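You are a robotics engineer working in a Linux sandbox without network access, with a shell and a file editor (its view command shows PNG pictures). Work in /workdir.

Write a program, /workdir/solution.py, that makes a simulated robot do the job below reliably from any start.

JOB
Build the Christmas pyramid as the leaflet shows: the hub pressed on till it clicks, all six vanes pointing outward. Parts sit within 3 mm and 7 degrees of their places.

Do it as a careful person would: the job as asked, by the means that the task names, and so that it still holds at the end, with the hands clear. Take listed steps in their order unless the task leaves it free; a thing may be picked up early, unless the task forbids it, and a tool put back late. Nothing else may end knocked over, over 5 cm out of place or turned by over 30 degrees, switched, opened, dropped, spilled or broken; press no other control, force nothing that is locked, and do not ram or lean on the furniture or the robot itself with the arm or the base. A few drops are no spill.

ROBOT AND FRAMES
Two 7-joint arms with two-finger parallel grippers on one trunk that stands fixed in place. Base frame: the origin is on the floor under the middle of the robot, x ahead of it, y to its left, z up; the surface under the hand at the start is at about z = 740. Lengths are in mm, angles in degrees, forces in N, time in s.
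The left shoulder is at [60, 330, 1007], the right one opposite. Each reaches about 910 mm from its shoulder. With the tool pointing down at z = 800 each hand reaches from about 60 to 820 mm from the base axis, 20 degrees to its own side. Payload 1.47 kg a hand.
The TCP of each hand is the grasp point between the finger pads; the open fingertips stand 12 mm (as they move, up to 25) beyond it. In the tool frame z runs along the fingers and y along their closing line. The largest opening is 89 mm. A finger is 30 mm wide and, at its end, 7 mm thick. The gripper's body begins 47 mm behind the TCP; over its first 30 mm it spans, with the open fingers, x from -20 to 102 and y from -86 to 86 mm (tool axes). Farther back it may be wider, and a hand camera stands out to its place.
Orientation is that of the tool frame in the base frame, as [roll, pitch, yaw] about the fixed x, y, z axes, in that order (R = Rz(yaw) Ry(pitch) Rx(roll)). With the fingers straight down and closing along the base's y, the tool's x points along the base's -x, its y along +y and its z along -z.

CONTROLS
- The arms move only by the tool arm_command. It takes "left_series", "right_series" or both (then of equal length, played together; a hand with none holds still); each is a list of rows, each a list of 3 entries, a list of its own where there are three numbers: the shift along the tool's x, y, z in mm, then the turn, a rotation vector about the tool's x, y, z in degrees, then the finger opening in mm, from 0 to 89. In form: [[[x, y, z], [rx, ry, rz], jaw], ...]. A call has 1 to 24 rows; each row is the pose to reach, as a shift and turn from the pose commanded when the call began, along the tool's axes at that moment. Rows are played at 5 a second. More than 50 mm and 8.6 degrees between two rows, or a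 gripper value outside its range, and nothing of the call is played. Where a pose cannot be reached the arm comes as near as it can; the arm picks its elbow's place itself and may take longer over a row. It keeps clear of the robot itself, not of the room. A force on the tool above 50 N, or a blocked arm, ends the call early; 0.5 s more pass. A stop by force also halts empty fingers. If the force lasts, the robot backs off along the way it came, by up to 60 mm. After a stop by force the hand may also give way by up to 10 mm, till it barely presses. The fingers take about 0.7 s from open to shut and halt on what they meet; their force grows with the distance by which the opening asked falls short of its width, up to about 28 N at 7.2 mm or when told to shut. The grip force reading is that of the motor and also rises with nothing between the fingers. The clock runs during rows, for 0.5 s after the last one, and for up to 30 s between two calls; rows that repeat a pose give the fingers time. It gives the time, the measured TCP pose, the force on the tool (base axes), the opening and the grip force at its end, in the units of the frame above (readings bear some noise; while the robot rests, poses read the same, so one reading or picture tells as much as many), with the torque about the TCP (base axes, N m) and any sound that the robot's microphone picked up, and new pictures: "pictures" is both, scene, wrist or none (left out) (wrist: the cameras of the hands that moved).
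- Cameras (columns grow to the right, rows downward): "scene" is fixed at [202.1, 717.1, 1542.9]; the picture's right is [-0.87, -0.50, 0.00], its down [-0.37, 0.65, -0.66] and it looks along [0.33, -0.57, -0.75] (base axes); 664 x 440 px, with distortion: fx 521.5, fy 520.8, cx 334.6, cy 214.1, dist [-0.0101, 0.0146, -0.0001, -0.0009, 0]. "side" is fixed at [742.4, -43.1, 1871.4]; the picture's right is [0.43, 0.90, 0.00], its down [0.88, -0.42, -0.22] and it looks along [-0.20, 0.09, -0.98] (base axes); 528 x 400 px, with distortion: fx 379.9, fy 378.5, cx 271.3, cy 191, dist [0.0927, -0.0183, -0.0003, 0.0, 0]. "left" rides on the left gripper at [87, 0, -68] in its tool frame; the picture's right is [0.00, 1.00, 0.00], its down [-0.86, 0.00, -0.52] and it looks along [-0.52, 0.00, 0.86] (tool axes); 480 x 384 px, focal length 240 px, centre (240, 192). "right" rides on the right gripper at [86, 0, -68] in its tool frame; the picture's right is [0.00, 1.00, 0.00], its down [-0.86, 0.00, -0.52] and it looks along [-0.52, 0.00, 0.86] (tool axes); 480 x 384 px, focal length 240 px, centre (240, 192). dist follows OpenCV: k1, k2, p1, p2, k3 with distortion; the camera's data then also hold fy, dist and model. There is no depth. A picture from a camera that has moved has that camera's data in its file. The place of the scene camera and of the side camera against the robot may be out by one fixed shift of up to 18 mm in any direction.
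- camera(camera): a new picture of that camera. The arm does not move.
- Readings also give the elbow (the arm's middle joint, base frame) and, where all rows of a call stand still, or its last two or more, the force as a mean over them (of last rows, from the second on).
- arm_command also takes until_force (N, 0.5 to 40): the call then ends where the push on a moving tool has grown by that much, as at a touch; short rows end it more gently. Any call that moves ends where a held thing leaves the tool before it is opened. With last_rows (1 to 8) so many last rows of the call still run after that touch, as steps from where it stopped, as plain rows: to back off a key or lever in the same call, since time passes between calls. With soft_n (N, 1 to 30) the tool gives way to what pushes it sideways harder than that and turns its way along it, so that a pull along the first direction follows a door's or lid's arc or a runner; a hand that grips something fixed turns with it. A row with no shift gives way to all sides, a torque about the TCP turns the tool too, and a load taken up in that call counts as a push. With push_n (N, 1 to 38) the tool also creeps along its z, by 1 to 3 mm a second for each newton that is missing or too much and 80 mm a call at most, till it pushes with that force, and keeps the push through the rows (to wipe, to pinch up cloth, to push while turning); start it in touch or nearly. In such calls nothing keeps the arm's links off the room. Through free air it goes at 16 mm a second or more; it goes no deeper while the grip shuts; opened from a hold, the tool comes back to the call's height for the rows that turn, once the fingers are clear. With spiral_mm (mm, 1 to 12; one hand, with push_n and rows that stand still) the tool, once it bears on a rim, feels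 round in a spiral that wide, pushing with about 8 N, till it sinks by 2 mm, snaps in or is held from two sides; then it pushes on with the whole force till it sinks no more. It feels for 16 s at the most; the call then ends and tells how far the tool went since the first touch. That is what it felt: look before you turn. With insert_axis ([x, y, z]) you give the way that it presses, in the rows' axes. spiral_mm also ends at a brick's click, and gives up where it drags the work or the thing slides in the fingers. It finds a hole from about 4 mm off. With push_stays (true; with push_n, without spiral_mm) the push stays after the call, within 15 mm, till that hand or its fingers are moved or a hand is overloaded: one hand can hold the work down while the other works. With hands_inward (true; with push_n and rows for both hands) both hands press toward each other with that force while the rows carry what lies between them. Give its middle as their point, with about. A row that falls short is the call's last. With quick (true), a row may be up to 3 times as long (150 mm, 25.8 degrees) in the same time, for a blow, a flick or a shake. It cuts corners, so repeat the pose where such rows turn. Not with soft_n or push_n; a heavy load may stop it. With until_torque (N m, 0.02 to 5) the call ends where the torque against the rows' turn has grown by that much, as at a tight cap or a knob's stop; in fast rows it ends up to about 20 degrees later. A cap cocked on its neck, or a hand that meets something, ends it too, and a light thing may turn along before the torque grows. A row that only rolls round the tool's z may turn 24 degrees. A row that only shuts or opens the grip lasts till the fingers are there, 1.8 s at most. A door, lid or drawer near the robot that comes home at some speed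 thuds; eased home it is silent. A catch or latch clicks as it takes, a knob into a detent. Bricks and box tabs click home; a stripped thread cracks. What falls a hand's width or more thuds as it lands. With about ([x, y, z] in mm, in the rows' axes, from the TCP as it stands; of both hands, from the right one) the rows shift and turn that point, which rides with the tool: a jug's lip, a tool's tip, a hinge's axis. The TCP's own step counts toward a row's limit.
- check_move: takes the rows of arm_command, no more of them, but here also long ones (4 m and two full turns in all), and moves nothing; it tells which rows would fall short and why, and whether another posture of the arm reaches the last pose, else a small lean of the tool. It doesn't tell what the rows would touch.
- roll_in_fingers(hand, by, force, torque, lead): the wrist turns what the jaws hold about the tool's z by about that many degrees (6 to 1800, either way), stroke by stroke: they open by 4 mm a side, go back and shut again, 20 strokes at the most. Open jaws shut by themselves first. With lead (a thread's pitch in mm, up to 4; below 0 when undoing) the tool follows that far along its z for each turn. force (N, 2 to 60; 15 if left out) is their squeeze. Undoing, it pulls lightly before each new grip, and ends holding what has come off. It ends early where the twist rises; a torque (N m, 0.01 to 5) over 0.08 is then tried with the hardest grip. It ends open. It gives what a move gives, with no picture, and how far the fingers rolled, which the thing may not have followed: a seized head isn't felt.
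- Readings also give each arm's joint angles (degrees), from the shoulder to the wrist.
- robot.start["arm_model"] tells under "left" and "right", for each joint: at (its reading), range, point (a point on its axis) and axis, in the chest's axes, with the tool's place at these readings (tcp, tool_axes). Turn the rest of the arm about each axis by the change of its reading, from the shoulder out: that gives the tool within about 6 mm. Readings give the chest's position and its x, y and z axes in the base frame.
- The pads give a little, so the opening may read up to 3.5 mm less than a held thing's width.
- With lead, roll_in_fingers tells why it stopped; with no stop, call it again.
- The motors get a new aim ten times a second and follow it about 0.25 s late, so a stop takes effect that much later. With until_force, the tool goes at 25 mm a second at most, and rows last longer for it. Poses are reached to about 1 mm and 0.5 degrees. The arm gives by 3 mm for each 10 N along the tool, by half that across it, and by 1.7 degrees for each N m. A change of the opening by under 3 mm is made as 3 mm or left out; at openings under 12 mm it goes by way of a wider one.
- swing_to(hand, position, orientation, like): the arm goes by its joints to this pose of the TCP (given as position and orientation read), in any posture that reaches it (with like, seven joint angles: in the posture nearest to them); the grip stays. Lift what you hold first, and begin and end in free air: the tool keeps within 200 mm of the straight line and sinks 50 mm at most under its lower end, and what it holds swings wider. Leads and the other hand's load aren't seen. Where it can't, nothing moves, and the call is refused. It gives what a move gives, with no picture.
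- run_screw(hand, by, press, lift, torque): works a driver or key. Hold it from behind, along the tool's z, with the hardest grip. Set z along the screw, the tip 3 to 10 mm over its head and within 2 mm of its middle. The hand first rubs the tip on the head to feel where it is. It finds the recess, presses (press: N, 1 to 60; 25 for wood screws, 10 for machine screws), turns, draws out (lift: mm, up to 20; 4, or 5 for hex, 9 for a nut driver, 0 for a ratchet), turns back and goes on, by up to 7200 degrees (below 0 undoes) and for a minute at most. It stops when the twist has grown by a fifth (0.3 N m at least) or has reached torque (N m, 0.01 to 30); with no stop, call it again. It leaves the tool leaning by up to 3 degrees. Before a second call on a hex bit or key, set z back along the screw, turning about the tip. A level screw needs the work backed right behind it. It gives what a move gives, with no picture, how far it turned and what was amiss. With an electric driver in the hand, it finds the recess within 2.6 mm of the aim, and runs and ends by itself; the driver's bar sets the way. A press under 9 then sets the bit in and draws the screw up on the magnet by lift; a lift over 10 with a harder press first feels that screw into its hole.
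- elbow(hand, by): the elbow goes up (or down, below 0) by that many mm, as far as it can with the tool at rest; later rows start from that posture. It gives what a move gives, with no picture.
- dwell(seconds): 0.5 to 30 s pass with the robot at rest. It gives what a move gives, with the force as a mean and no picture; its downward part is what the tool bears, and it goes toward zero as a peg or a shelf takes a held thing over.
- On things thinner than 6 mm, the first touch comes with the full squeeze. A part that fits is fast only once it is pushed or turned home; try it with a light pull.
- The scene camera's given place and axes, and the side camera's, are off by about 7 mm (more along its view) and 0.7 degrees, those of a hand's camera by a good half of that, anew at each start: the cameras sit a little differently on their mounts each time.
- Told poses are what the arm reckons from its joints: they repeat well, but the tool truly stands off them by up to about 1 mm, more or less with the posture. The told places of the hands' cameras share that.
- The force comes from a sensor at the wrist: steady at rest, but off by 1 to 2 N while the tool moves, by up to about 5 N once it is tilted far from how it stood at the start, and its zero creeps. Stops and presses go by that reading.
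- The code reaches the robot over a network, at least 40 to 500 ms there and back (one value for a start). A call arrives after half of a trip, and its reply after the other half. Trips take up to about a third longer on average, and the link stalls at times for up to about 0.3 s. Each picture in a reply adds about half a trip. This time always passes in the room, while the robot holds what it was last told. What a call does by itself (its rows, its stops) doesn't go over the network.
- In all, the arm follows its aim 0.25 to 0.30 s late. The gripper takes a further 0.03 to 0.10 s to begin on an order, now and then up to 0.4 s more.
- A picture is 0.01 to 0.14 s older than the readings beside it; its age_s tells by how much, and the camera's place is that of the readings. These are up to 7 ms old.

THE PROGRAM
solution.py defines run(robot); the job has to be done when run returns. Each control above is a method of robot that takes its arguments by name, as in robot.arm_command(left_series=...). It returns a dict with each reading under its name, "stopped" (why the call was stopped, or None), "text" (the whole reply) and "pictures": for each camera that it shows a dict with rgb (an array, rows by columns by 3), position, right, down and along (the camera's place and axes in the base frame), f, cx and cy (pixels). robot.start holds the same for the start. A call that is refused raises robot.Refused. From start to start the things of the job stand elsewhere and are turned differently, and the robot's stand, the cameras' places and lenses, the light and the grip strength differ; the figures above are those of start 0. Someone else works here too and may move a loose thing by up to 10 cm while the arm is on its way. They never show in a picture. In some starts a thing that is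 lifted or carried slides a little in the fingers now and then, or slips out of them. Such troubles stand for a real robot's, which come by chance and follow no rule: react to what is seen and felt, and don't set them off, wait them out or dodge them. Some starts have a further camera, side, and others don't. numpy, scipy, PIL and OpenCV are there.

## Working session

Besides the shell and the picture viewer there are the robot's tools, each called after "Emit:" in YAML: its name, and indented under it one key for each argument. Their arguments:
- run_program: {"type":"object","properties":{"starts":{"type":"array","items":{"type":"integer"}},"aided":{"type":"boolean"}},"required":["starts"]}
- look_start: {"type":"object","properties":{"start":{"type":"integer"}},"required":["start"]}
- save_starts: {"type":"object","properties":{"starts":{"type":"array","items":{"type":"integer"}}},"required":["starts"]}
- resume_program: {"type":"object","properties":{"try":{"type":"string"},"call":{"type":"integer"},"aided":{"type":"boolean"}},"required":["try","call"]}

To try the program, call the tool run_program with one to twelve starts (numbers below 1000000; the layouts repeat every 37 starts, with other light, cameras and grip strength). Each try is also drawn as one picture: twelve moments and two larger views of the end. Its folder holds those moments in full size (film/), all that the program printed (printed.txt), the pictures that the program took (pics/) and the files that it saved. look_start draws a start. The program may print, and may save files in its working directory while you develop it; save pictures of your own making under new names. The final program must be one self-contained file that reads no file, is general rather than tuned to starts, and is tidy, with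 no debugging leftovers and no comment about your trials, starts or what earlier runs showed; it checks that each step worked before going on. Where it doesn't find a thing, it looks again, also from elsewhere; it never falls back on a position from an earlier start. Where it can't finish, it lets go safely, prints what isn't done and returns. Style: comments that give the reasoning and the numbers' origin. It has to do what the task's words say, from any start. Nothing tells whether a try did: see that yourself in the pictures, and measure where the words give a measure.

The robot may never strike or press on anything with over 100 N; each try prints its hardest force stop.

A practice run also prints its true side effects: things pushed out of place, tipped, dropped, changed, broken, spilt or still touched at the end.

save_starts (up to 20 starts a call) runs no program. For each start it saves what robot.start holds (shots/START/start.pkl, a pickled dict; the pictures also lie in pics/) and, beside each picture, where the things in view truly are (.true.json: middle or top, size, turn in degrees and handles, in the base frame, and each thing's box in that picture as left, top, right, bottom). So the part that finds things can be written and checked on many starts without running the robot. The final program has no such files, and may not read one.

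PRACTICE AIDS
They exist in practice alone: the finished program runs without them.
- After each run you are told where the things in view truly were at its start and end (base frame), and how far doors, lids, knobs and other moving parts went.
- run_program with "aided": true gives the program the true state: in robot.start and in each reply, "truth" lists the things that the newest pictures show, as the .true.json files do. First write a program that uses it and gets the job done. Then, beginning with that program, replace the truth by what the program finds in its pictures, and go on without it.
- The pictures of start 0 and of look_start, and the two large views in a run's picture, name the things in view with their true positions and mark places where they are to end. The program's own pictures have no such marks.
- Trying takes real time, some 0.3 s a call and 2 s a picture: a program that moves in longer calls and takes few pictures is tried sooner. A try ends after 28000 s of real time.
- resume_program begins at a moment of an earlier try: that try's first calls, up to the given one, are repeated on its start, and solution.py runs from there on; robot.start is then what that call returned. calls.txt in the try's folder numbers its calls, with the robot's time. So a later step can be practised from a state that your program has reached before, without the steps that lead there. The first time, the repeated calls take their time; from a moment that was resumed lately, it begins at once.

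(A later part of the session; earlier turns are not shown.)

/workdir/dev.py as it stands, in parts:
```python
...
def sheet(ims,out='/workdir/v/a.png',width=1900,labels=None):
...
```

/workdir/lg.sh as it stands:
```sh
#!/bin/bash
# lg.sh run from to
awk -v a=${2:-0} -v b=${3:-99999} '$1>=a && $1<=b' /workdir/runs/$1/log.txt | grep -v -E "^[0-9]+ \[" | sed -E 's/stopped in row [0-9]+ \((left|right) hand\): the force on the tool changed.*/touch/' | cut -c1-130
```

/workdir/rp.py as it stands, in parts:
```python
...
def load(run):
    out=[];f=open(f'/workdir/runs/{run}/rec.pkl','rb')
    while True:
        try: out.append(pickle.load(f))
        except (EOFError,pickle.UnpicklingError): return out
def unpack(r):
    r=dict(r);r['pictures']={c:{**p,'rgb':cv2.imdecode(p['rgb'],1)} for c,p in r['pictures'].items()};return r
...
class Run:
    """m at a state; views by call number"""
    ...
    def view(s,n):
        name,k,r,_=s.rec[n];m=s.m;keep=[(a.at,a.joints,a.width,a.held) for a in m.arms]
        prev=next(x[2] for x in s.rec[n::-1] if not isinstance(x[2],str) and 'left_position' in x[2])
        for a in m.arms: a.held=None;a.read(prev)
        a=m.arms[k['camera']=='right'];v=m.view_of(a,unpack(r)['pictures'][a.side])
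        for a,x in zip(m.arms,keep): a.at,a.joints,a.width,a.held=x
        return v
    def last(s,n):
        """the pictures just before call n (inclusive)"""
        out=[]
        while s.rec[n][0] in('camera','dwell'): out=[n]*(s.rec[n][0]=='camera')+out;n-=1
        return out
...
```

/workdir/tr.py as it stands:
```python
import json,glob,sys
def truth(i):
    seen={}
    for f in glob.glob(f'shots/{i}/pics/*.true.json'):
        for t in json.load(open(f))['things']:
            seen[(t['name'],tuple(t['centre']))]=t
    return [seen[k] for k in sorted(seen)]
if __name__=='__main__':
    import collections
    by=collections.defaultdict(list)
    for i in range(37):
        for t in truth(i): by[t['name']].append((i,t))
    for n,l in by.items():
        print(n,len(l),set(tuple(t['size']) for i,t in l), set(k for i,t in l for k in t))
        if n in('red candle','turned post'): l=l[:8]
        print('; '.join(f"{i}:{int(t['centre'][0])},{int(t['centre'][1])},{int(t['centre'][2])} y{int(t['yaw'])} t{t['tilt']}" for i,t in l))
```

```bash
cd /workdir && cat > a.py <<'E'
from rp import *
for run,a,b in (('015_start2',580,627),('015_start2',749,790),('015_start22',686,741),('015_start22',777,815),('015_start7',594,640)):
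    rec=load(run);print(run)
    o=[]
    for n in range(a,b):
        name,k,r,_=rec[n]
        if name!='camera' and not isinstance(r,str):
            s='left' if abs(r['left_width']-63)<3 else 'right'
            o.append(f"{n}:{r[s+'_width']},{r[s+'_grasp_force']},{r[s+'_force'][2]:.0f}{'SNAP' if r.get('heard') else ''}")
    print(' '.join(o))
E
OMP_NUM_THREADS=1 python a.py; cat src/p4_arm.py | sed -n 60,230p
```

```text
015_start2
580:88.3,0.2,0 581:88.3,0.1,0 582:64.0,28.2,0 583:64.0,28.3,-0 584:64.0,27.9,-0 585:64.0,27.9,-0 587:64.0,27.9,-0 588:64.0,28.0,-0 590:64.0,27.3,-0 591:64.0,27.4,-0 593:64.0,27.3,-1 594:64.0,27.9,-0 595:64.0,28.1,-0 596:64.0,27.7,-0 597:64.0,28.0,-0 599:64.0,27.9,-0 600:64.0,27.7,-0 602:64.0,27.5,-0 603:64.0,28.4,-0 604:64.0,27.3,-0 607:64.0,28.1,-0 608:64.0,28.1,-0 609:64.0,27.9,-0 612:64.0,27.8,-0 613:64.0,28.2,-0 614:64.0,27.7,0 615:64.0,27.4,0 618:64.0,27.9,2 619:64.0,28.2,5 620:64.0,27.8,6 621:64.0,28.2,8 622:64.0,28.3,7 623:64.0,27.7,8 624:64.0,27.8,8 625:64.0,27.6,7 626:64.0,27.5,6
015_start2
749:21.7,0.1,0 750:21.7,0.1,-0 751:64.0,27.4,-0 752:64.0,27.1,-1 753:64.0,27.7,-1 754:64.0,28.5,-1 756:64.0,28.2,-0 757:64.0,28.2,-1 758:64.0,27.9,-1 760:64.0,28.1,-1 761:64.0,27.9,-1 763:64.0,27.8,-1 764:64.0,27.8,-1 766:64.0,27.7,0 767:64.0,27.4,1 768:64.0,27.6,1 769:64.0,27.8,1 770:64.0,27.6,1 773:64.0,27.9,0 774:64.0,27.5,1 775:64.0,27.7,1 778:64.0,27.9,1 779:64.0,28.1,1 780:64.0,27.7,2 781:64.0,28.0,1 784:64.0,27.6,4 785:64.0,27.9,8 786:64.0,27.9,10 787:64.0,27.9,13 788:64.0,28.0,15 789:64.0,27.1,17
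015_start22
686:21.6,0.1,0 687:21.6,0.1,0 688:62.1,27.7,1 689:62.1,28.1,0 690:62.1,28.2,1 691:62.1,28.2,0 693:62.1,28.0,0 694:62.1,27.9,0 695:62.1,27.7,1 697:62.1,28.1,0 698:62.1,28.3,0 700:62.1,28.1,0 701:62.1,28.0,1 702:62.1,27.6,1 703:62.1,27.9,0 704:62.1,28.1,1 705:62.1,27.8,0 707:62.1,28.4,0 708:62.1,27.8,0 710:62.1,27.8,0 711:62.1,28.1,1 713:62.1,28.3,0 714:62.1,27.5,1 715:62.1,28.1,1 718:62.1,28.2,1 719:62.1,28.2,1 720:62.1,27.8,0 723:62.1,27.7,0 724:62.1,27.6,1 725:62.1,27.7,2 726:62.1,27.7,1 729:62.1,28.0,3 730:62.1,28.0,6 731:62.1,27.1,7 732:62.1,27.4,9 733:62.1,27.4,10 734:62.1,27.8,11 735:62.1,28.4,12 736:62.1,28.0,12 737:62.1,28.0,12 738:62.1,28.6,12 739:62.1,27.7,14 740:62.1,27.5,9
015_start22
777:75.6,0.0,-0 778:75.6,0.0,0 779:62.1,27.9,0 780:62.1,27.0,-0 781:62.1,27.8,-0 782:62.1,28.2,-0 784:62.1,27.9,-0 785:62.1,28.1,-0 787:62.1,27.2,-0 788:62.1,27.6,-0 789:62.1,27.8,-0 790:62.1,28.1,-0 792:62.1,27.8,-0 793:62.1,27.8,-0 795:62.1,28.1,-0 796:62.1,27.7,-0 797:62.1,27.4,-0 800:62.1,28.1,-0 801:62.1,28.0,-0 802:62.1,27.9,-0 805:62.1,27.8,-0 806:62.1,27.6,-0 807:62.1,27.6,3 808:62.1,27.7,4 811:62.1,28.0,5 812:62.1,27.3,8 813:62.1,28.0,10 814:62.1,27.6,13
015_start7
594:88.7,0.0,-0 595:63.9,28.3,0 596:63.9,27.9,-0 597:63.9,28.0,-0 598:63.9,27.9,-0 600:63.9,28.1,-0 601:63.9,27.9,-0 603:63.9,27.9,-0 604:63.9,27.9,-0 606:63.9,27.9,-1 607:63.5,26.5,-0 608:63.5,27.5,-0 609:63.5,27.1,0 610:63.5,27.1,-0 612:63.5,26.9,-0 613:63.5,26.6,-0 615:63.5,26.5,-0 616:63.5,26.6,-0 617:63.5,26.7,-0 620:63.5,27.0,-0 621:63.5,26.8,-0 622:63.5,26.6,-0 625:63.5,26.6,-0 626:63.5,26.8,-0 627:63.5,27.0,3 628:63.5,26.9,3 631:63.5,26.7,6 632:63.5,26.4,7 633:63.5,26.5,9 634:63.5,26.6,10 635:63.5,26.8,12 636:63.5,27.4,14 637:63.5,26.8,15 638:63.5,26.9,16 639:63.5,27.0,17SNAP
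        """
        last, back = self.last, self.back
        line = (tools[:, None, :3] @ (back @ np.r_[self.points[5], 1])[..., None])[..., 0] - self.shoulder
        wrist = (tools[:, None, :3, :3] @ (back[:, :3, :3] @ self.axes[5])[..., None])[..., 0]
        plane = self.axes[2] + 1j * np.cross(self.axes[3], self.axes[2])
        upper, fore = (self.points[3] - self.shoulder) @ plane, (self.points[5] - self.points[3]) @ plane
        # The last 8 mm of the reach are left unused: there the elbow is nearly straight.
        spare = abs(upper) + abs(fore) - 8 - norm(line)
        owner, which = np.nonzero((spare > 0) & (norm(line) > 150))
        line, wrist, spare = line[owner, which], wrist[owner, which], spare[owner, which]
        bend = np.arccos((dot(line, line) - abs(upper) ** 2 - abs(fore) ** 2) / (2 * abs(upper * fore)))
        elbow = np.exp(1j * (np.angle(upper / fore) + bend))
        pointing = np.exp(-1j * np.angle(upper + fore * elbow))
        third, fifth = pointing, (self.axes[4] @ plane) * elbow * pointing
        line = unit(line)
        across = wrist - dot(wrist, line)[:, None] * line
        cosine = -fifth.real / fifth.imag * dot(wrist, line) / np.maximum(norm(across), 1e-9)
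        found = []
        keep = np.flatnonzero(np.abs(cosine) < 1)
        line, across, cosine = line[keep], unit(across[keep]), cosine[keep, None]
        for way in (1, -1):
            side = cosine * across + way * np.sqrt(1 - cosine ** 2) * np.cross(line, across)
            upper_axis, fore_axis, arm = (c.real[:, None] * line + c.imag[:, None] * side
                                          for c in (third[keep], fifth[keep], upper * pointing[keep]))
            # The elbow belongs above the line from the shoulder to the wrist.
            raised = dot(unit(arm - dot(arm, line)[:, None] * line), unit(Z - line[:, 2:] * line))
            for flip in (1, -1):
                axes = np.stack([np.broadcast_to(self.axes[0], line.shape),
                                 flip * unit(np.cross(self.axes[0], upper_axis)), upper_axis, np.cross(line, side),
                                 fore_axis, wrist[keep], tools[owner[keep], :3, :3] @ (self.axes[6] @ self.tool[:3, :3])], 1)
                joints = np.c_[wrap(self.angles(axes) - self.zero), last[which[keep]]]
                margin = np.minimum(joints - self.low, self.high - joints).min(1)
                awkward = (3 * (1 - raised) + (joints[:, 2] / 110) ** 2 + (joints[:, 4] / 130) ** 2
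                           + ramp(margin, 25, 0) ** 2 + 1.5 * ramp(spare[keep], 40, 0) ** 2)
                good = (margin >= 0) & (raised > 0.1)
                found.append((owner[keep][good], joints[good], awkward[good]))
        return map(np.concatenate, zip(*found))

    def solve(self, tools, like, effort=1.0):
        """For each pose the best posture and its cost, which is infinite where there is none.

        Turning a joint 200 degrees away from `like` costs `effort`.
        """
        tools = np.reshape(tools, (-1, 4, 4))
        like = np.broadcast_to(like, (len(tools), 7))
        best, costs = np.array(like), np.full(len(tools), np.inf)
        for first in range(0, len(tools), 500):
            owner, joints, cost = self.postures(tools[first:first + 500])
            owner = owner + first
            cost = cost + effort * norm(joints - like[owner]) / 200
            order = np.lexsort((cost, owner))
            order = order[np.unique(owner[order], return_index=True)[1]]
            best[owner[order]], costs[owner[order]] = joints[order], cost[order]
        return best, costs

    def balls(self, joints):
        """Balls (x, y, z, radius) that enclose the links; the last six enclose the gripper."""
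        tools, points = self.forward(np.reshape(joints, (-1, 7)))
        shoulder, elbow, wrist = points[:, 0], points[:, 3], points[:, 5]
        balls = [(shoulder + share * (elbow - shoulder), 70) for share in (0.35, 0.7, 1)]
        balls += [(elbow + share * (wrist - elbow), 66) for share in (0.2, 0.4, 0.6, 0.8, 1)]
        balls += [(tools[:, :3] @ (*place, 1), radius) for place, radius in (
            ((0, 0, -255), 52), ((0, 0, -205), 48),
            ((0, 0, -160), 52), ((-8, 0, -105), 60), ((0, 42, -50), 48), ((0, -42, -50), 48), ((0, 0, -5), 50),
            ((90, 0, -84), 30))]
        return np.stack([np.c_[centre, np.full(len(centre), radius)] for centre, radius in balls], 1)


class Mishap(Exception):
    """A step did not go as planned; the job goes on from whatever is then seen."""


class Arm:
    """One arm: its latest readings, its moves, and what it holds."""

    def __init__(self, robot, side):
        self.robot, self.side = robot, side
        self.chain = Chain(robot.start, side)
        self.cloth = np.full(3, 128.0)  # the table's colour in this hand's pictures
        self.jaw, self.last_move, self.clicked = OPEN, None, False
        self.held, self.hold = None, None  # the thing in the fingers, and the plan for it
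        self.in_hand, self.gripped = None, None  # its pose in the tool as last measured, and as it was gripped
        self.read(robot.start)
        # The camera's told place on the hand is off by some 4 mm and 0.4 degrees, says the task.
        told = robot.start['pictures'][side]
        self.mount = Body(None, inv(self.at) @ frame(told['position'], told['down'], told['along']), (5, 5, 5, 0.4, 0.4, 0.4), pose())

    def read(self, reply):
        side = self.side
        self.at = pose(reply[f'{side}_position'],
                       Rotation.from_euler('xyz', reply[f'{side}_orientation'], degrees=True).as_matrix())
        self.joints = np.array(reply[f'{side}_joint angles'])
        self.width = reply[f'{side}_width']
        self.force = np.array(reply.get(f'{side}_mean force', reply[f'{side}_force']))
        self.stopped = reply['stopped']
        self.clicked = self.clicked or any(word in str(reply.get('heard')) for word in ('snap', 'click'))
        if self.held:
            self.held.at = self.at @ self.in_hand
        if self.stopped or reply.get('heard'): log('   !', self.side[0], 'touch' if 'as much as was asked' in str(self.stopped) else str(self.stopped)[:90], reply.get('heard', ''))

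    def rows(self, poses, **options):
        """Plays the poses as rows. They count from the measured pose, so a steady lag cancels."""
        if self.last_move == 'swing':
            self.settle()
        steps = [inv(self.at) @ at for at in poses]
        series = [[step[:3, 3].tolist(), rotvec(step).tolist(), float(self.jaw)] for step in steps]
        self.read(self.robot.arm_command(**{f'{self.side}_series': series}, pictures='none', **options))
        self.last_move = 'rows'

    def move(self, *goals, step=25.0, rest=1, **options):
        """Moves along straight lines through the goals, `step` mm a row; a stop ends the move."""
        poses, last = [], self.at
        for goal in goals:
            distance, degrees = apart(last, goal)
            count = int(max(distance / step, degrees / 7)) + 1
            poses += [between(last, goal, (k + 1) / count) for k in range(count)]
            last = goal
        poses += [last] * rest
        for part in np.array_split(poses, (len(poses) + 23) // 24):
            self.rows(part, **options)
            if self.stopped:
                return

    def come_down(self, goal):
        """Comes to a pose from above, in two calls.

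        The joints stick, which leaves the tool up to 0.8 mm short. The first call takes up that
        slack the way that the second call, and any move on downward, will need it.
        """
        if self.at[2, 3] < goal[2, 3] + 4.5:
            self.move(pose(6 * Z) @ goal, step=3)
        for height in (2.5, 0):
            self.move(pose(height * Z) @ goal, step=4)

    def shift(self, by, **options):
        self.move(pose(by) @ self.at, **options)

    def set_jaw(self, opening):
        self.jaw = opening
        self.rows([self.at] * 2)

    def swing(self, joints, goal=None):
        goal = self.chain.forward([joints])[0][0] if goal is None else goal
        self.read(self.robot.swing_to(
            hand=self.side, position=goal[:3, 3].tolist(), like=np.asarray(joints).tolist(),
            orientation=Rotation.from_matrix(goal[:3, :3]).as_euler('xyz', degrees=True).tolist()))
        self.last_move = 'swing'

    def settle(self):
        """A swing returns while the tool still has about a millimetre to go, and rows with half of that."""
        if self.last_move:
            stopped = self.stopped
            self.read(self.robot.dwell(seconds=0.5))
            self.last_move, self.stopped = None, stopped

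    @property
    def emptied(self):
        """Whether the fingers have shut further than the part lets them."""
        return self.width < 0.35 * self.hold.grip.width

    def screens(self, tool=None):
        opening = round(self.width)
        return [(shape, self.at if tool is None else tool) for shape in (pads(opening), links(opening))]
```

```bash
cd /workdir && sed -n 1,200p dev.py | grep -n "def " ; cat > a.py <<'E'
from rp import *
ims=[];L=[]
for run,ns in (('015_start2',(617,632)),('015_start22',(728,746))):
    r=Run(run)
    for n in ns:
        for c in r.last(n):
            ims.append(r.view(c).rgb if hasattr(r.view(c),'rgb') else unpack(r.rec[c][2])['pictures'][r.rec[c][1]['camera']]['rgb']);L.append(f'{run[4:]} {c}')
sheet(ims,L)
E
OMP_NUM_THREADS=1 python a.py; grep -n -A12 "def sheet" dev.py
```

```text
5:def told(p):
7:def draw(view,items,screens=(),sc=3,crop=True,pad=25,size=None):
19:def sheet(ims,out='/workdir/v/a.png',width=1900,labels=None):
30:def log(*a):
33:def show(p): return ''
19:def sheet(ims,out='/workdir/v/a.png',width=1900,labels=None):
20-    rows=[[]];w=0
21-    for k,i in enumerate(ims):
22-        if labels: i=i.copy();cv2.putText(i,str(labels[k]),(2,12),0,.45,(0,0,0),3);cv2.putText(i,str(labels[k]),(2,12),0,.45,(0,255,255),1)
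23-        if w+i.shape[1]>width and rows[-1]: rows.append([]);w=0
24-        rows[-1].append(i);w+=i.shape[1]+2
25-    R=[]
26-    for r in rows:
27-        h=max(i.shape[0] for i in r);R.append(np.hstack([cv2.copyMakeBorder(i,0,h-i.shape[0]+2,0,2,0) for i in r]))
28-    w=max(r.shape[1] for r in R)
29-    cv2.imwrite(out,np.vstack([cv2.copyMakeBorder(r,0,0,0,w-r.shape[1],0) for r in R]))
30-def log(*a):
31-    if VERBOSE: print(*a)Traceback (most recent call last):
  File "/workdir/a.py", line 8, in <module>
    sheet(ims,L)
    ~~~~~^^^^^^^
  File "/workdir/dev.py", line 29, in sheet
    cv2.imwrite(out,np.vstack([cv2.copyMakeBorder(r,0,0,0,w-r.shape[1],0) for r in R]))
    ~~~~~~~~~~~^^^^^^^^^^^^^^^^^^^^^^^^^^^^^^^^^^^^^^^^^^^^^^^^^^^^^^^^^^^^^^^^^^^^^^^^
cv2.error: OpenCV(4.12.0) :-1: error: (-5:Bad argument) in function 'imwrite'
> Overload resolution failed:
>  - Expected 'filename' to be a str or path-like object
>  - Expected 'filename' to be a str or path-like object
```

```bash
cd /workdir && cat > raw.py <<'E'
"""raw.py run n n n ... : the raw pictures taken just before those calls"""
import sys
from rp import *
def raws(run,ns):
    rec=load(run);ims=[];L=[]
    for n in ns:
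        out=[]
        while rec[n][0] not in('camera',): n-=1
        while rec[n][0] in('camera','dwell'): out=[n]*(rec[n][0]=='camera')+out;n-=1
        for c in out: ims.append(unpack(rec[c][2])['pictures'][rec[c][1]['camera']]['rgb'][...,::-1].copy());L.append(f'{run[4:]} {c}')
    return ims,L
if __name__=='__main__':
    ims=[];L=[];run=None
    for a in sys.argv[1:]:
        if 'start' in a: run=a
        else: i,l=raws(run,[int(a)]);ims+=i;L+=l
    sheet(ims,labels=L,width=1940)
E
OMP_NUM_THREADS=1 python raw.py 015_start2 617 632 015_start22 728 746
```

```text
(no output)
```

View /workdir/v/a.png

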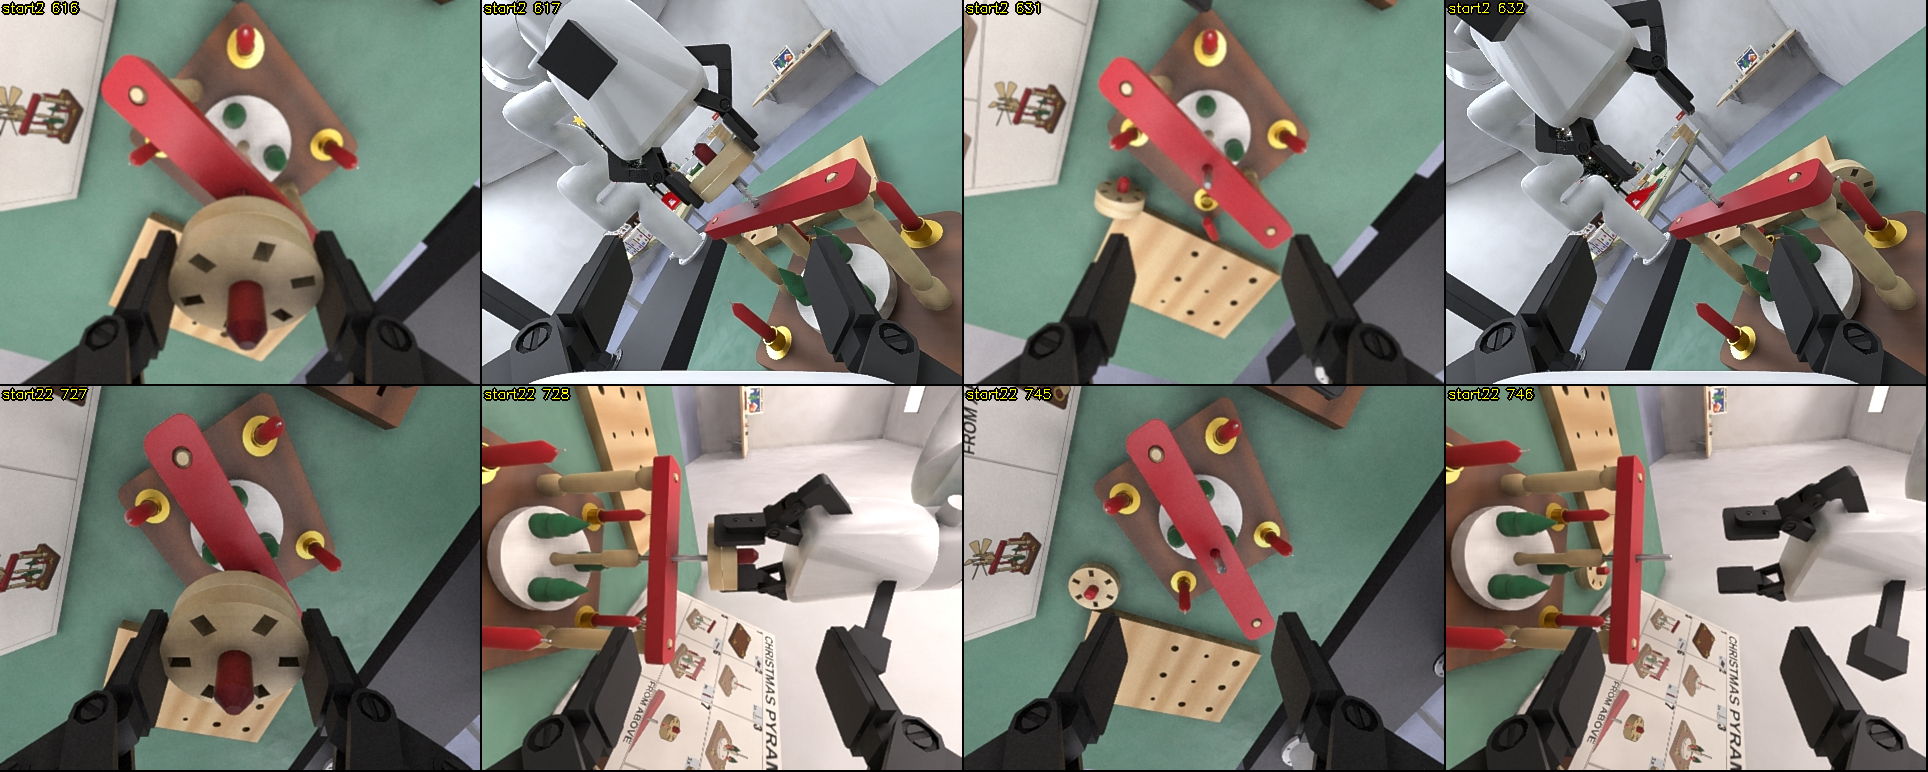

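```bash
cd /workdir && ./lg.sh 015_start7 599 645 | grep -v push; echo; ./lg.sh 015_start22 692 716 ; echo; ./lg.sh 015_start22 783 823 | grep -v push; echo;  ./lg.sh 015_start5 680 738 | grep -v push; echo;  ./lg.sh 015_start2 755 797 | grep -v push; cat src/p2_models.py
```

```text
599 held merit 0.96 [-0.1 -0. -0.2 -0.1 -0.2 -0. ] width 63.9
599 deliver 0.4 lw64l0t0(0.0,0.0)-lw64l0t0(0.0,0.4)
602 host [0.71 0.78] [-1. 3.4 1.7 -4.8 -0.5 -0.1] eye [ 49. -279. 136.]
602 review base support 0.89 length 434
602 deliver 0.4 lw64l0t0(0.0,0.0)-lw64l0t5(0.0,0.4)
605 host [0.78 0.85] [-0.3 -0.7 -0.7 -1.3 -0.2 -0.6] eye [ 49. -279. 136.]
605 review base support 0.94 length 370
615 peeks 2
619 work [0.7 0.91 0.96] unsure 0.11 0.45 slip [-0.6 -0.1 -0.2 0.1 -0. -6. ] h 29.4
619 line_up off [ 5.9 17.3 11.7] [-3.8 1.6 8.1]
624 work [0.85 0.93 0.95] unsure 0.11 0.36 slip [-0.6 -0.1 -0.2 0. -0. -6. ] h 18.5
624 line_up off [2.4 6.1 6.3] [-1.6 0.8 -0.3]
627 lower to -2.0 got 0.1 [0.3 0. 2.8]
630 work [0.82 0.85 0.95] unsure 0.11 0.82 slip [-0.6 -0.1 -0.2 0. -0.1 -6. ] h 0.3
639 ! l None snap
645 seated merit 0.97 [-0.4 0.1 -0.7] [-0. -0.6 0. ]
645 vane t=793 cpu 79 1.7 rw9l-30t6(0.1,0.3)-rw9l-30t30(0.1,1.4) [527. -60. 760.] tilt 34

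692 held merit 0.95 [-0. -0. -0.2 -0.1 -0.1 -0.2] width 62.1
692 deliver 0.4 lw64l0t0(0.0,0.0)-lw64l0t0(0.0,0.4)
696 host [0.72 0.91] [-0.9 -2.4 0.3 5.2 -2.1 -0.3] eye [-141. -245. 136.]
696 review base support 0.95 length 523
696 deliver 0.4 lw64l0t0(0.0,0.0)-lw64l0t6(0.0,0.4)
699 host [0.71 0.9 ] [ 0.2 0.1 -0.7 0.6 -0.5 -0.1] eye [-141. -245. 136.]
699 review base support 0.93 length 521
713 peeks 2

783 held merit 0.95 [-0.2 0. -0. 0.1 0.1 0.1] width 62.1
783 deliver 0.4 rw64l-15t15(0.0,0.0)-rw64l-15t15(0.0,0.4)
786 host [0.8 0.85] [ 0.2 0.1 0.2 0.3 -0. -0. ] eye [-151. 263. 74.]
786 review base support 0.95 length 473
795 peeks 2
799 work [0.89 0.94 0.95] unsure 0.13 0.40 slip [-0.1 0.1 -0.1 -0.1 0.1 -0.2] h 29.1
799 line_up off [ 0.3 -0.2 11.4] [ 0.2 0. -0.7]
804 work [0.9 0.94 0.95] unsure 0.14 0.35 slip [-0.1 0.1 -0.1 -0.1 0.1 -0.2] h 17.6
804 line_up off [-0.3 -0.1 5.4] [-0.4 0.1 -0.4]
807 lower to -2.0 got 0.1 [-0.1 -0.2 3.4]
810 work [0.89 0.88 0.94] unsure 0.13 0.56 slip [-0. 0.1 -0.2 -0.1 0.1 -0.2] h 0.4
817 ! r None snap
823 seated merit 0.94 [ 0.6 0. -0.5] [ 0. -0. 1.]
823 vane t=1452 cpu 128 0.8 rw6l0t1(0.1,0.2)-rw6l0t0(0.1,0.5) [ 533. -308. 769.] tilt 1

680 held merit 0.97 [-0. -0. -0. 0.1 -0.3 0.2] width 62.2
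680 deliver 0.5 rw64l0t0(0.0,0.0)-rw64l0t0(0.0,0.5)
684 host [0.89 0.85] [-0.3 0.3 0.7 -0. -0.1 1.1] eye [105. 181. 104.]
684 review base support 0.95 length 611
691 peeks 1
695 SLID 0.11 -> 0.96 [ -7.1 0. -1.1 -0.1 -30.9 -0.2]
695 work [0.93 0.93 0.96] unsure 0.11 0.45 slip [ -7.1 0. -1.1 -0.1 -30.9 -0.2] h 20.8
695 MISHAP the hub has slid in the fingers
699 held merit 0.96 [-0.1 -0. 0.1 0. -0.1 0. ] width 62.2
699 deliver 0.4 rw64l0t0(0.0,0.0)-rw64l0t1(0.0,0.4)
702 host [0.87 0.89] [ 0.4 -0.1 0.7 -0.2 -0. 0.9] eye [106. 181. 103.]
702 review base support 0.94 length 611
708 peeks 1
712 work [0.93 0.93 0.96] unsure 0.11 0.47 slip [-0. -0. 0. -0. -0. -0.] h 31.2
712 line_up off [-0.5 -0.3 13.5] [ 0.1 0.1 -0.7]
717 work [0.94 0.93 0.95] unsure 0.11 0.42 slip [ 0. 0. 0. -0. -0. -0.] h 17.1
717 line_up off [-0.6 -0.6 4.9] [0.1 0.1 0.4]
720 lower to -2.0 got 1.4 [-0.1 0.5 4.6]
723 work [0.91 0.9 0.93] unsure 0.11 0.63 slip [-0. 0. 0. -0. -0. -0.] h 1.3
732 ! r None snap
738 seated merit 0.93 [-0.3 0.5 -0. ] [-0.2 -0. -0.5]
738 vane t=960 cpu 104 1.3 rw9l-10t26(0.1,0.2)-rw9l-10t10(0.1,1.0) [ 753. -472. 760.] tilt 36

755 held merit 0.76 [-0.2 -0.1 0.5 0. -0.1 -0.2] width 64.0
755 deliver 1.4 lw64l-75t17(0.0,0.0)-lw64l-75t75(0.0,1.4)
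759 host [0.73 0.83] [ 4.1 0.9 1.1 -1.4 1.6 -0. ] eye [ 34. -197. 247.]
759 review base support 0.99 length 391
759 deliver 1.5 lw64l-75t17(0.0,0.0)-lw64l-75t77(0.0,1.5)
762 host [0.72 0.88] [-0.4 1.9 0.1 -4.8 -0. 2.7] eye [ 172. -145. 58.]
762 review base support 0.91 length 372
762 deliver 1.5 lw64l-75t17(0.0,0.0)-lw64l-75t78(0.0,1.5)
765 host [0.7 0.88] [-0.6 -0.1 -0.7 0.1 0.4 -0.7] eye [ 172. -145. 57.]
765 review base support 0.90 length 334
772 work [0.46 0.93 0.66] unsure 0.22 0.53 slip [-0.8 -0. 0.8 0.1 -0.1 -0.2] h 25.9
772 line_up off [ 2.2 -17.5 8.2] [5.3 1.1 0. ]
777 work [0.78 0.95 0.64] unsure 0.20 0.50 slip [-0.8 -0.1 0.8 0.1 -0.1 -0.2] h 21.7
777 line_up off [ 0.8 -8.4 9.5] [ 0.3 -0.2 -1.7]
780 ! l touch
780 lower to -2.0 got 2.8 [-0.5 0.7 2.3]
783 work [0.83 0.76 0.64] unsure 0.20 0.39 slip [-0.9 -0.1 0.8 0.1 -0.2 -0.3] h 2.2
791 ! l None snap
797 seated merit 0.74 [0.2 0.5 0.7] [-0.4 0.1 0.9]
797 vane t=1171 cpu 193 0.8 rw6l-10t11(0.1,0.2)-rw6l-10t10(0.1,0.5) [ 583. -388. 768.] tilt 1
# The kit, as measured in close-ups of the hand cameras. Each part's origin is the middle of its
# lowest face, and its z points up as it sits in the finished pyramid.
BASE_TOP, POST_X = 24.0, 74.0
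CUPS = [(x * 64.2, y * 64.2) for x in (1, -1) for y in (1, -1)]
PLATTER_TOP, FIR_CIRCLE = 35.0, 33.0
HUB_TOP, SLOT_CIRCLE = 23.8, 23.6
BOARD_TOP, PEG_HEIGHT = 20.0, 16.6
BLADE = pose((0, 0, 28.0)) @ turn(35 * X)  # the blade's plane, in the vane


def blade_corners():
    edge = [(4.0, 6.0)] + [(70 + 8 * np.sin(a), 8.9 + 8 * np.cos(a)) for a in np.radians([-9, 15, 40, 65, 90])]
    return apply(BLADE, [(x, side * y, z) for x, y in edge for side in (1, -1) for z in (1.2, -1.2)])


SHAPES = {
    'base': Shape([(slab(95, 90, 12, (1.8, BASE_TOP)), BROWN)]
                  + [(lathe((16.8, BASE_TOP), (16.8, BASE_TOP + 2.8), centre=c), BRASS) for c in CUPS]
                  + [(lathe((9.8, BASE_TOP), (9.8, 40), centre=c), BRASS) for c in CUPS],
                  [ring(r, BASE_TOP, (x, 0)) for x, r in ((0, 3.2), (POST_X, 6.3), (-POST_X, 6.3))]),
    'spindle': Shape([(lathe((2, 0), (3, 1), (3, 22)), STEEL),
                      (lathe((49, 22), (49, PLATTER_TOP)), WHITE),
                      (lathe((6.5, PLATTER_TOP), (5, 45)), WOOD),
                      (lathe((5, 45), (5, 82)), WOOD),
                      (lathe((5, 82), (7.9, 90), (7.9, 117), (4.2, 123)), WOOD),
                      (lathe((3, 123), (3, 185), (2, 186)), STEEL)],
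                     [ring(4.3, PLATTER_TOP, FIR_CIRCLE * heading(a)) for a in (0, 120, 240)]),
    'fir': Shape([(lathe((2.8, 0.2), (3.9, 1.5), (3.9, 9.8)), WOOD),
                  (lathe((11.3, 9.8), (11.4, 17.8), (8.4, 25.3)), GREEN),
                  (lathe((10.3, 25.3), (10.3, 33.3), (5.8, 41.8)), GREEN),
                  (lathe((7.8, 41.8), (0.8, 60)), GREEN)]),
    'post': Shape([(lathe((4.8, 0), (6, 1.5), (6, 17.1)), WOOD),
                   (lathe((10.6, 17.1), (10.6, 31), (7, 38)), WOOD),
                   (lathe((7, 38), (8.9, 45), (8.9, 110.6), (7, 117.6)), WOOD),
                   (lathe((7, 117.6), (10.6, 124.5), (10.6, 137.8)), WOOD),
                   (lathe((4, 137.8), (4, 153), (2.8, 154.4)), WOOD)]),
    'bar': Shape([(slab(90, 14, 7.8, (0, 16)), RED)],
                 [ring(r, z, (x, 0))[::way] for x, r in ((0, 3.7), (POST_X, 4.7), (-POST_X, 4.7))
                  for z, way in ((16, 1), (0, -1))]),
    'candle': Shape([(lathe((5.7, 0.3), (6.8, 1.5), (6.8, 63.2), (1.6, 72)), RED)]),
    'hub': Shape([(lathe((31.9, 0), (31.9, HUB_TOP)), WOOD),
                  (lathe((7.3, HUB_TOP), (7.3, 39.7), (2.3, 45.5)), RED)],
                 [slot(SLOT_CIRCLE * heading(a) + HUB_TOP * Z, a, 4.6, 3.1) for a in range(0, 360, 60)]),
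    'vane': Shape([(np.vstack([box((-4.4, 4.4), (-2.9, 2.9), (1.5, 48)), box((-3.6, 3.6), (-2.1, 2.1), (0,))]), WOOD),
                   (blade_corners(), WOOD)]),
    'light board': Shape([(box((-140, 140), (-90, 90), (0, BOARD_TOP)), WOOD)]),
    'dark board': Shape([(box((-135, 135), (-100, 100), (0, BOARD_TOP)), BROWN)]),
    # An A3 sheet that leans back by 30 degrees, and the foot behind it.
    'leaflet': Shape([(np.vstack([box((0, 5), (-210, 210), (0, 7)), box((148, 153), (-210, 210), (265,))]), WHITE),
                      (box((0, 190), (-210, 210), (0, 3)), WHITE)]),
}
# Where the light board holds the posts, and the dark board the vanes, with the depths of those holes.
POST_HOLES, POST_HOLE_DEPTH = [(5, 0), (5, -60)], 15.0
SLABS = ('base', 'light board', 'dark board', 'leaflet')


# The gripper, from the task's figures and from pictures that the hands took of their fingers.
def fingertip(opening):
    """How far the fingertips stand beyond the TCP: each finger swings on links 54 mm long."""
    return -29.3 + np.sqrt(54.4 ** 2 - (opening / 2 - 9.1) ** 2)


def finger_pieces(opening):
    """One finger's rubber pad, the plate under the pad, and the bracket behind that."""
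    tip, y = fingertip(opening), opening * 0.5014 + 0.05
    return [apply(pose((0, y, tip - short - half_z)) @ turn(-90 * X), slab(half_x, half_z, rounding, ys))
            for half_x, half_z, rounding, short, ys in ((14.6, 18.5, 2.4, 1.4, (0, 2)),
                                                        (16.2, 19.0, 4.5, 0.0, (2, 6.85)),
                                                        (8.1, 16.0, 4.0, 9.5, (6, 13.8)))]


def both_sides(pieces):
    return [corners * [1, side, 1] for side in (1, -1) for corners in pieces]


@lru_cache(maxsize=None)
def pads(opening):
    return Shape([(corners, BLACK) for corners in both_sides(finger_pieces(opening))])


def link_pieces(opening):
    """One finger's knuckle with its inner link, and the two legs of its outer link."""
    tip, y = fingertip(opening), opening / 2
    knuckle = box((-14.5, 14.5), (y + 2, y + 19), (tip - 53, tip - 38))
    elbow = box((-7.5, 7.5), (y + 28, min(y + 53, 62 + 0.55 * y)), (tip - 80, tip - 63))
    return [np.vstack([knuckle, box((-14.5, 14.5), (13, 27), (-75,))]),
            np.vstack([knuckle * [0.52, 1, 1], elbow]),
            np.vstack([elbow, box((-7.5, 7.5), (35,), (-100, -80))])]


@lru_cache(maxsize=None)
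def links(opening):
    return Shape([(corners, BLACK) for corners in both_sides(link_pieces(opening))])


# The gripper's housing and flange, the box on its back, the camera's strut, and the camera.
HOUSING = Shape([(np.vstack([box((-20, 20), (-46, 46), (-45,)), box((-28, 28), (-51, 51), (-90,)),
                             box((-38, 38), (-42, 42), (-150, -190))]), WHITE),
                 (box((-58, -25), (-15, 15), (-121, -80)), BLACK),
                 (np.vstack([box((35,), (-6, 6), (-127, -113)), box((86,), (-6, 6), (-95, -82))]), BLACK),
                 (apply(pose((93, 0, -81)) @ turn(-31 * Y), box((-15, 15), (-15, 15), (-15, 15))), BLACK)])




@lru_cache(maxsize=None)
def half_hand(opening):
    """The housing and one finger: the gripper is alike on both sides of its middle plane."""
    return Shape([(corners, BLACK) for corners in (*finger_pieces(opening), *link_pieces(opening), *HOUSING.corners)])


@lru_cache(maxsize=None)
def hand_corners(opening):
    """The gripper's corners, and how much farther than the fingertips each is to keep off."""
    corners = np.unique(np.vstack(both_sides([half_hand(opening).points])), axis=0)
    return corners, 4 * ramp(fingertip(opening) - corners[:, 2], 25, 60)


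@lru_cache(maxsize=None)
def ball(radius):
    return Shape([(np.vstack([ring(radius * np.cos(a), radius * np.sin(a), sides=8) for a in (-1.2, -0.4, 0.4, 1.2)]), WHITE)])
```

```bash
cd /workdir && cat src/p3_vision.py
```

```text
# ---------------------------------------------------------------------------------------------
# Pictures
# ---------------------------------------------------------------------------------------------

def ramp(value, zero, one):
    return np.clip((value - zero) / (one - zero), 0, 1)


def sample(image, uv, border=cv2.BORDER_REPLICATE):
    """The image between its pixels. A pixel's middle is at its index plus a half."""
    flat = (uv.reshape(-1, uv.shape[-2], 2) - 0.5).astype(np.float32)
    out = cv2.remap(image, flat, None, cv2.INTER_LINEAR, borderMode=border)
    return out.reshape(uv.shape[:-1] + image.shape[2:])


class View:
    """One picture, its camera's pose, and the grippers that may hide things in it."""

    def __init__(self, picture, tool, mount, screens, cloth):
        self.rgb = cv2.GaussianBlur(picture['rgb'].astype(np.float32), (0, 0), 0.6)
        self.size = np.array(self.rgb.shape[1::-1])
        self.f, self.centre = picture['f'], np.array([picture['cx'], picture['cy']])
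        self.tool, self.mount, self.screens, self.cloth = tool, mount, screens, cloth
        self.maps = {}
        self.earlier = False  # whether the part in the fingers has been moved since

    @property
    def camera(self):
        return self.tool @ self.mount.at

    @property
    def eye(self):
        return self.camera[:3, 3]

    def project(self, points):
        camera = self.camera
        local = (points - camera[:3, 3]) @ camera[:3, :3]
        depth = np.maximum(local[..., 2], 5.0)
        return local[..., :2] / depth[..., None] * self.f + self.centre, depth

    def rays(self, uv):
        flat = (np.asarray(uv, float) - self.centre) / self.f
        return np.concatenate([flat, np.ones_like(flat[..., :1])], -1) @ self.camera[:3, :3].T

    def at_height(self, uv, z):
        rays = self.rays(uv)
        return self.eye + rays * (z - self.eye[2]) / np.minimum(rays[..., 2:], -1e-3)

    def shows(self, uv, border=4):
        return ((uv > border) & (uv < self.size - border)).all(-1)

    def may_show(self, shape, at):
        """Whether any of the ball round a shape lies within the picture's half diagonal of 52 degrees."""
        local = apply(inv(self.camera) @ at, shape.middle)
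        return angle(local, Z) < 52 + np.degrees(np.arcsin(min(shape.radius / norm(local), 1)))

    def colour(self, which):
        if which not in self.maps:
            self.maps[which] = colour_map(self.rgb, self.cloth, which)
        return self.maps[which]

    def mask(self, pieces, grow=0):
        """Which pixels the convex pieces cover, each given by its corners in the base frame."""
        covered = np.zeros(self.size[::-1], np.uint8)
        for corners in pieces:
            uv, depth = self.project(corners)
            if depth.max() > 10:
                cv2.fillConvexPoly(covered, cv2.convexHull((uv * 4 - 2).astype(np.int32)), 1, shift=2)
        return cv2.dilate(covered, np.ones((2 * grow + 1,) * 2, np.uint8)) > 0

    @cached_property
    def screened(self):
        """Which pixels the robot hides. The gripper's own housing fills the last 22 rows."""
        out = self.mask([apply(at, corners) for shape, at in self.screens for corners in shape.corners], 3)
        out[-22:] = True
        return out


def hidden(eye, points, screens):
    """Which of the points lie behind one of the (shape, pose) screens."""
    out = np.zeros(len(points), bool)
    if not len(points):
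        return out
    rays = points - eye
    for shape, at in screens:
        to_middle = apply(at, shape.middle) - eye
        along = np.clip(rays @ to_middle / (rays ** 2).sum(1), 0, 1)
        near = ~out & (norm(rays * along[:, None] - to_middle) < shape.radius)
        if near.any():
            back = inv(at)
            out[near] = (shape.entries(apply(back, eye), apply(back, points[near])) < 1).any(1)
    return out


def outline(view, shape, at, screens, spacing):
    """Samples of the shape's visible outline and hole rims, about `spacing` pixels apart.

    Gives their places on the shape, their outward normals in the picture, the colour inside of
    each, and the share of a full step that each stands for.
    """
    eye = apply(inv(at), view.eye)
    front = shape.planes[:, :3] @ eye + shape.planes[:, 3] > 0
    rim = front[shape.face_a] != front[shape.face_b]
    a, b, piece = shape.edge_a[rim], shape.edge_b[rim], shape.piece[rim]
    inner, colour = shape.centres[piece], shape.colours[piece]
    for hole in shape.holes:
        middle = hole.mean(0)
        if unit(np.cross(hole[0] - middle, hole[1] - middle)) @ unit(eye - middle) > 0.25:
            a, b = np.vstack([a, hole]), np.vstack([b, np.roll(hole, 1, 0)])
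            inner = np.vstack([inner, np.tile(middle, (len(hole), 1))])
            colour = np.r_[colour, np.full(len(hole), HOLE)]
            piece = np.r_[piece, np.full(len(hole), -1)]
    # A hole's rim is short but sharp, and it is what the parts go into, so it gets more samples.
    steps = norm(view.project(apply(at, a))[0] - view.project(apply(at, b))[0]) / spacing
    steps = np.minimum(steps * np.where(colour == HOLE, 2.5, 1), 200)
    count = np.ceil(steps).astype(int)
    edge = np.repeat(np.arange(len(a)), count)
    share = (np.arange(len(edge)) - np.repeat(np.cumsum(count) - count, count) + 0.5) / count[edge]
    points = a[edge] + share[:, None] * (b - a)[edge]
    outward = unit(np.cross(a - eye, b - eye))
    outward = (outward * np.sign(((a - inner) * outward).sum(1))[:, None])[edge]
    colour, piece, weight = colour[edge], piece[edge], steps[edge] / count[edge]
    uv, depth = view.project(apply(at, points))
    pixel = outward * (depth / view.f)[:, None]
    # No edge shows where a piece is hidden by another, or passes before one of its own colour.
    entries = shape.entries(eye, points + 0.7 * pixel)
    entries[piece[:, None] == np.arange(entries.shape[1])] = np.inf
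    alike = shape.colours == colour[:, None]
    seen = view.shows(uv) & (depth > 20) & ~((entries < 0.995) | (alike & np.isfinite(entries))).any(1)
    # An edge needs some free pixels on both sides, but the surface that a part stands on is no screen.
    beside = points + 3 * pixel
    for spots, hiders in ((points - 2 * pixel, [*view.screens, *screens]), (beside, view.screens),
                          (beside + 7 * unit(eye - points), screens)):
        seen[seen] = ~hidden(view.eye, apply(at, spots[seen]), hiders)
    normal = unit(outward @ at[:3, :3].T @ view.camera[:3, :2])
    return points[seen], normal[seen], colour[seen], weight[seen]


def find_edges(view, uv, normal, colour, reach):
    """Looks along each normal for steps of colour that fit the part; gives the best three."""
    offsets = np.arange(-reach - 2, reach + 2.01, 0.5)
    line = uv[:, None] + offsets[:, None] * normal[:, None]
    across = (normal[:, ::-1] * [1, -1])[:, None] * np.where(colour == HOLE, 0.5, 1.0)[:, None, None]
    rgb = sum(sample(view.rgb, line + side * across) for side in (-1, 0, 1)) / 3
    step = rgb[:, 2:] - rgb[:, :-2]
    size = norm(step)[:, 2:-2]
    level = norm(rgb)[:, 4:-4] + 40
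    match = np.zeros(line.shape[:2])
    for which in np.unique(colour):
        if which not in (HOLE, STEEL):
            match[colour == which] = sample(view.colour(which), line[colour == which]) / 255
    inside, outside = match[:, :-8], match[:, 8:]
    fits = (0.1 + 0.9 * inside) * (1 - 0.6 * outside)
    brighter = step.sum(2)[:, 3:-3] > 0
    fits[colour == HOLE] = brighter[colour == HOLE]
    fits[colour == BLACK] *= brighter[colour == BLACK]
    fits[colour == STEEL] = 0.6
    if GREEN in colour:
        # The firs' paint mirrors a bright ground, so that toward their outline they are merely dark.
        green = colour == GREEN
        fits[green] = np.maximum(fits[green], 0.6 * brighter[green] * sample(view.colour(SHEEN), line[green])[:, :-8] / 255)
    before, here, after = size[:, :-2], size[:, 1:-1], size[:, 2:]
    contrast = here / level
    worth = fits * ramp(contrast, 0.015, 0.07) * (1 + contrast) * ((here >= before) & (here > after))
    peak = offsets[4:-4] + 0.25 * (before - after) / np.minimum(before - 2 * here + after, -1e-6)
    best = np.argsort(-worth, 1)[:, :3]
    return np.take_along_axis(peak, best, 1), np.take_along_axis(worth, best, 1)


class Body:
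    """A shape whose pose is to be measured, with how far off its guessed pose may be.

    `doubt` is along and about the axes of `joint` (mm, degrees), a pose in the body's own frame.
    """

    def __init__(self, shape, at, doubt, joint=None):
        self.shape, self.at = shape, at.copy()
        self.joint = pose(shape.middle) if joint is None else joint
        self.guess, self.doubt = at.copy(), np.asarray(doubt, float)
        self.support, self.length = 0.0, 0.0

    def strayed(self):
        move = inv(self.guess @ self.joint) @ self.at @ self.joint
        return np.r_[move[:3, 3], rotvec(move)]

    def nudge(self, step):
        self.at = squared(self.at @ self.joint @ pose(step[:3]) @ turn(step[3:]) @ inv(self.joint))

    def rates(self, points, directions):
        """How far points move along directions (both in the body's frame) for each unit of a nudge."""
        directions = directions @ self.joint[:3, :3]
        return np.c_[directions, np.radians(np.cross(apply(inv(self.joint), points), directions))]

    def shape_in(self, view):
        return self.shape

    def unsure(self, point):
        """The largest standard error of a point of the body."""
        lever = self.rates(np.tile(point, (3, 1)), np.eye(3))
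        return np.sqrt(np.linalg.eigvalsh(lever @ self.covariance @ lever.T)[-1])


def fit(views, bodies, screens=(), reaches=(8, 5, 3, 2), slack=0.05, spacing=4.0, mounts=()):
    """Moves the bodies till their outlines lie on the edges in the views.

    Each round looks for edges within a shorter reach (pixels) and solves a robust least squares
    problem. Every view after the first may shift by about `slack` mm, since two arms, or two
    postures of one, do not reckon quite alike. Leaves in each body the share of its outline that
    lies on edges (support), that outline's length in pixels, and its pose's covariance.
    `mounts` are bodies that stand for the hand cameras, if their places are to be measured too.
    """
    free = [*bodies, *mounts]
    first_shift = 6 * len(free)
    doubt = np.concatenate([body.doubt for body in free] + [np.repeat(np.r_[0.01, np.broadcast_to(slack, len(views))[1:]], 3)])
    shifts = np.zeros((len(views), 3))
    for reach in reaches:
        found = []
        for (v, view), (k, body) in itertools.product(enumerate(views), enumerate(bodies)):
            moved = pose(shifts[v])
            at = moved @ body.at
            if not body.shape_in(view) or not view.may_show(body.shape, at):
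                continue
            others = [(other.shape, moved @ other.at) for other in bodies if other is not body and other.shape_in(view)]
            points, normal, colour, weight = outline(view, body.shape_in(view), at, [*screens, *others], spacing)
            if not len(points):
                continue
            uv, depth = view.project(apply(at, points))
            # Pixels along the normal for each mm that the point moves, in the camera's axes.
            pull = np.c_[normal * view.f, -(normal * (uv - view.centre)).sum(1)] / depth[:, None]
            row = np.zeros((len(points), len(doubt)))
            row[:, 6 * k:6 * k + 6] = body.rates(points, pull @ view.camera[:3, :3].T @ at[:3, :3])
            row[:, first_shift + 3 * v:first_shift + 3 * v + 3] = pull @ view.camera[:3, :3].T
            if view.mount in mounts:
                m = 6 * free.index(view.mount)
                row[:, m:m + 6] = -view.mount.rates(apply(inv(view.camera) @ at, points), pull)
            found.append((row, *find_edges(view, uv, normal, colour, reach), weight, np.full(len(points), k)))
        if not found:
            for body in bodies:
                body.support, body.length, body.covariance = 0.0, 0.0, np.diag(body.doubt ** 2)
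            return bodies
        row, place, worth, weight, owner = map(np.concatenate, zip(*found))
        strayed = np.concatenate([body.strayed() for body in free] + [shifts.ravel()])
        step, every = np.zeros(len(doubt)), np.arange(len(row))
        for width in reach * np.array([0.8, 0.55, 0.4, 0.3, 0.25]):
            miss = place - (row @ step)[:, None]
            trust = worth / (1 + (miss / width) ** 2) ** 2
            best = trust.argmax(1)
            # Neighbouring samples err alike, so each counts as if it were good to 0.7 px only.
            weighted = row.T * (weight * np.minimum(trust[every, best], 1) / 0.7 ** 2)
            information = weighted @ row + np.diag(doubt ** -2.0)
            step = np.linalg.solve(information, weighted @ place[every, best] - strayed / doubt ** 2)
        for k, body in enumerate(free):
            body.nudge(step[6 * k:6 * k + 6])
        shifts += step[first_shift:].reshape(-1, 3)
    on_edge = (ramp(worth, 0.08, 0.3) * ramp(np.abs(place - (row @ step)[:, None]), 1.4, 0.7)).max(1)
    covariance = np.linalg.inv(information)
    for k, body in enumerate(free):
        mine = weight * (owner == k)
        body.length = mine.sum() * spacing
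        body.support = (mine * on_edge).sum() / max(mine.sum(), 1e-6)
        body.covariance = covariance[6 * k:6 * k + 6, 6 * k:6 * k + 6]
    return bodies


def cloth_colour(rgb):
    """The colour of the green table in a picture, or None where too little of it shows."""
    r, g, b = np.moveaxis(rgb[::3, ::3].astype(float) + 1, 2, 0)
    green = (g > 1.12 * r) & (g < 1.9 * r) & (g > 1.02 * b) & (g > 70)
    if green.mean() < 0.03:
        return None
    lit = green & (g >= np.percentile(g[green], 40))
    return np.array([np.median(channel[lit]) for channel in (r, g, b)])


def colour_map(rgb, cloth, which):
    """How well each pixel fits one of the kit's colours, from 0 to 255.

    Colours are taken as logarithmic ratios to the table's, which removes a camera's cast and gain.
    The bounds lie halfway between the ranges that the kit's colours take in light and in shade.
    """
    r, light, b = np.moveaxis(np.log((rgb + 6) / (cloth + 6).astype(np.float32)), 2, 0)
    red, blue = r - light, b - light
    darkwood = ramp(blue + 1.15 * red, .40, .47)
    factors = {
        WOOD: lambda: (ramp(red, .14, .24), 1 - darkwood, ramp(blue, .04, -.01), ramp(blue, -.44, -.34), ramp(light, -.85, -.6)),
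        BROWN: lambda: (ramp(red, .3, .42), ramp(red + .8 * blue, .72, .62), ramp(blue, -.42, -.32),
                        np.maximum(darkwood, ramp(light, -.6, -.8))),
        RED: lambda: (ramp(red + .8 * blue, .6, .8),),
        GREEN: lambda: (ramp(red - .2 * ramp(light, -.7, -1.1), -.07, -.18),),
        SHEEN: lambda: (ramp(red, .22, .13), ramp(light, -.15, -.35)),
        WHITE: lambda: (ramp(red, .12, .18), ramp(red, .42, .35), ramp(blue, -.02, .03), ramp(blue, .23, .18), ramp(light, -.6, -.3)),
        BRASS: lambda: (ramp(blue, -.26, -.42), ramp(red, .1, .2)),
        BLACK: lambda: (ramp(light, -.7, -1.0), ramp(red, .0, .12)),
        CLOTH: lambda: (ramp(np.abs(red), .14, .07), ramp(np.abs(blue), .14, .07)),
    }
    return (255 * np.prod(factors[which](), 0)).astype(np.uint8)
```

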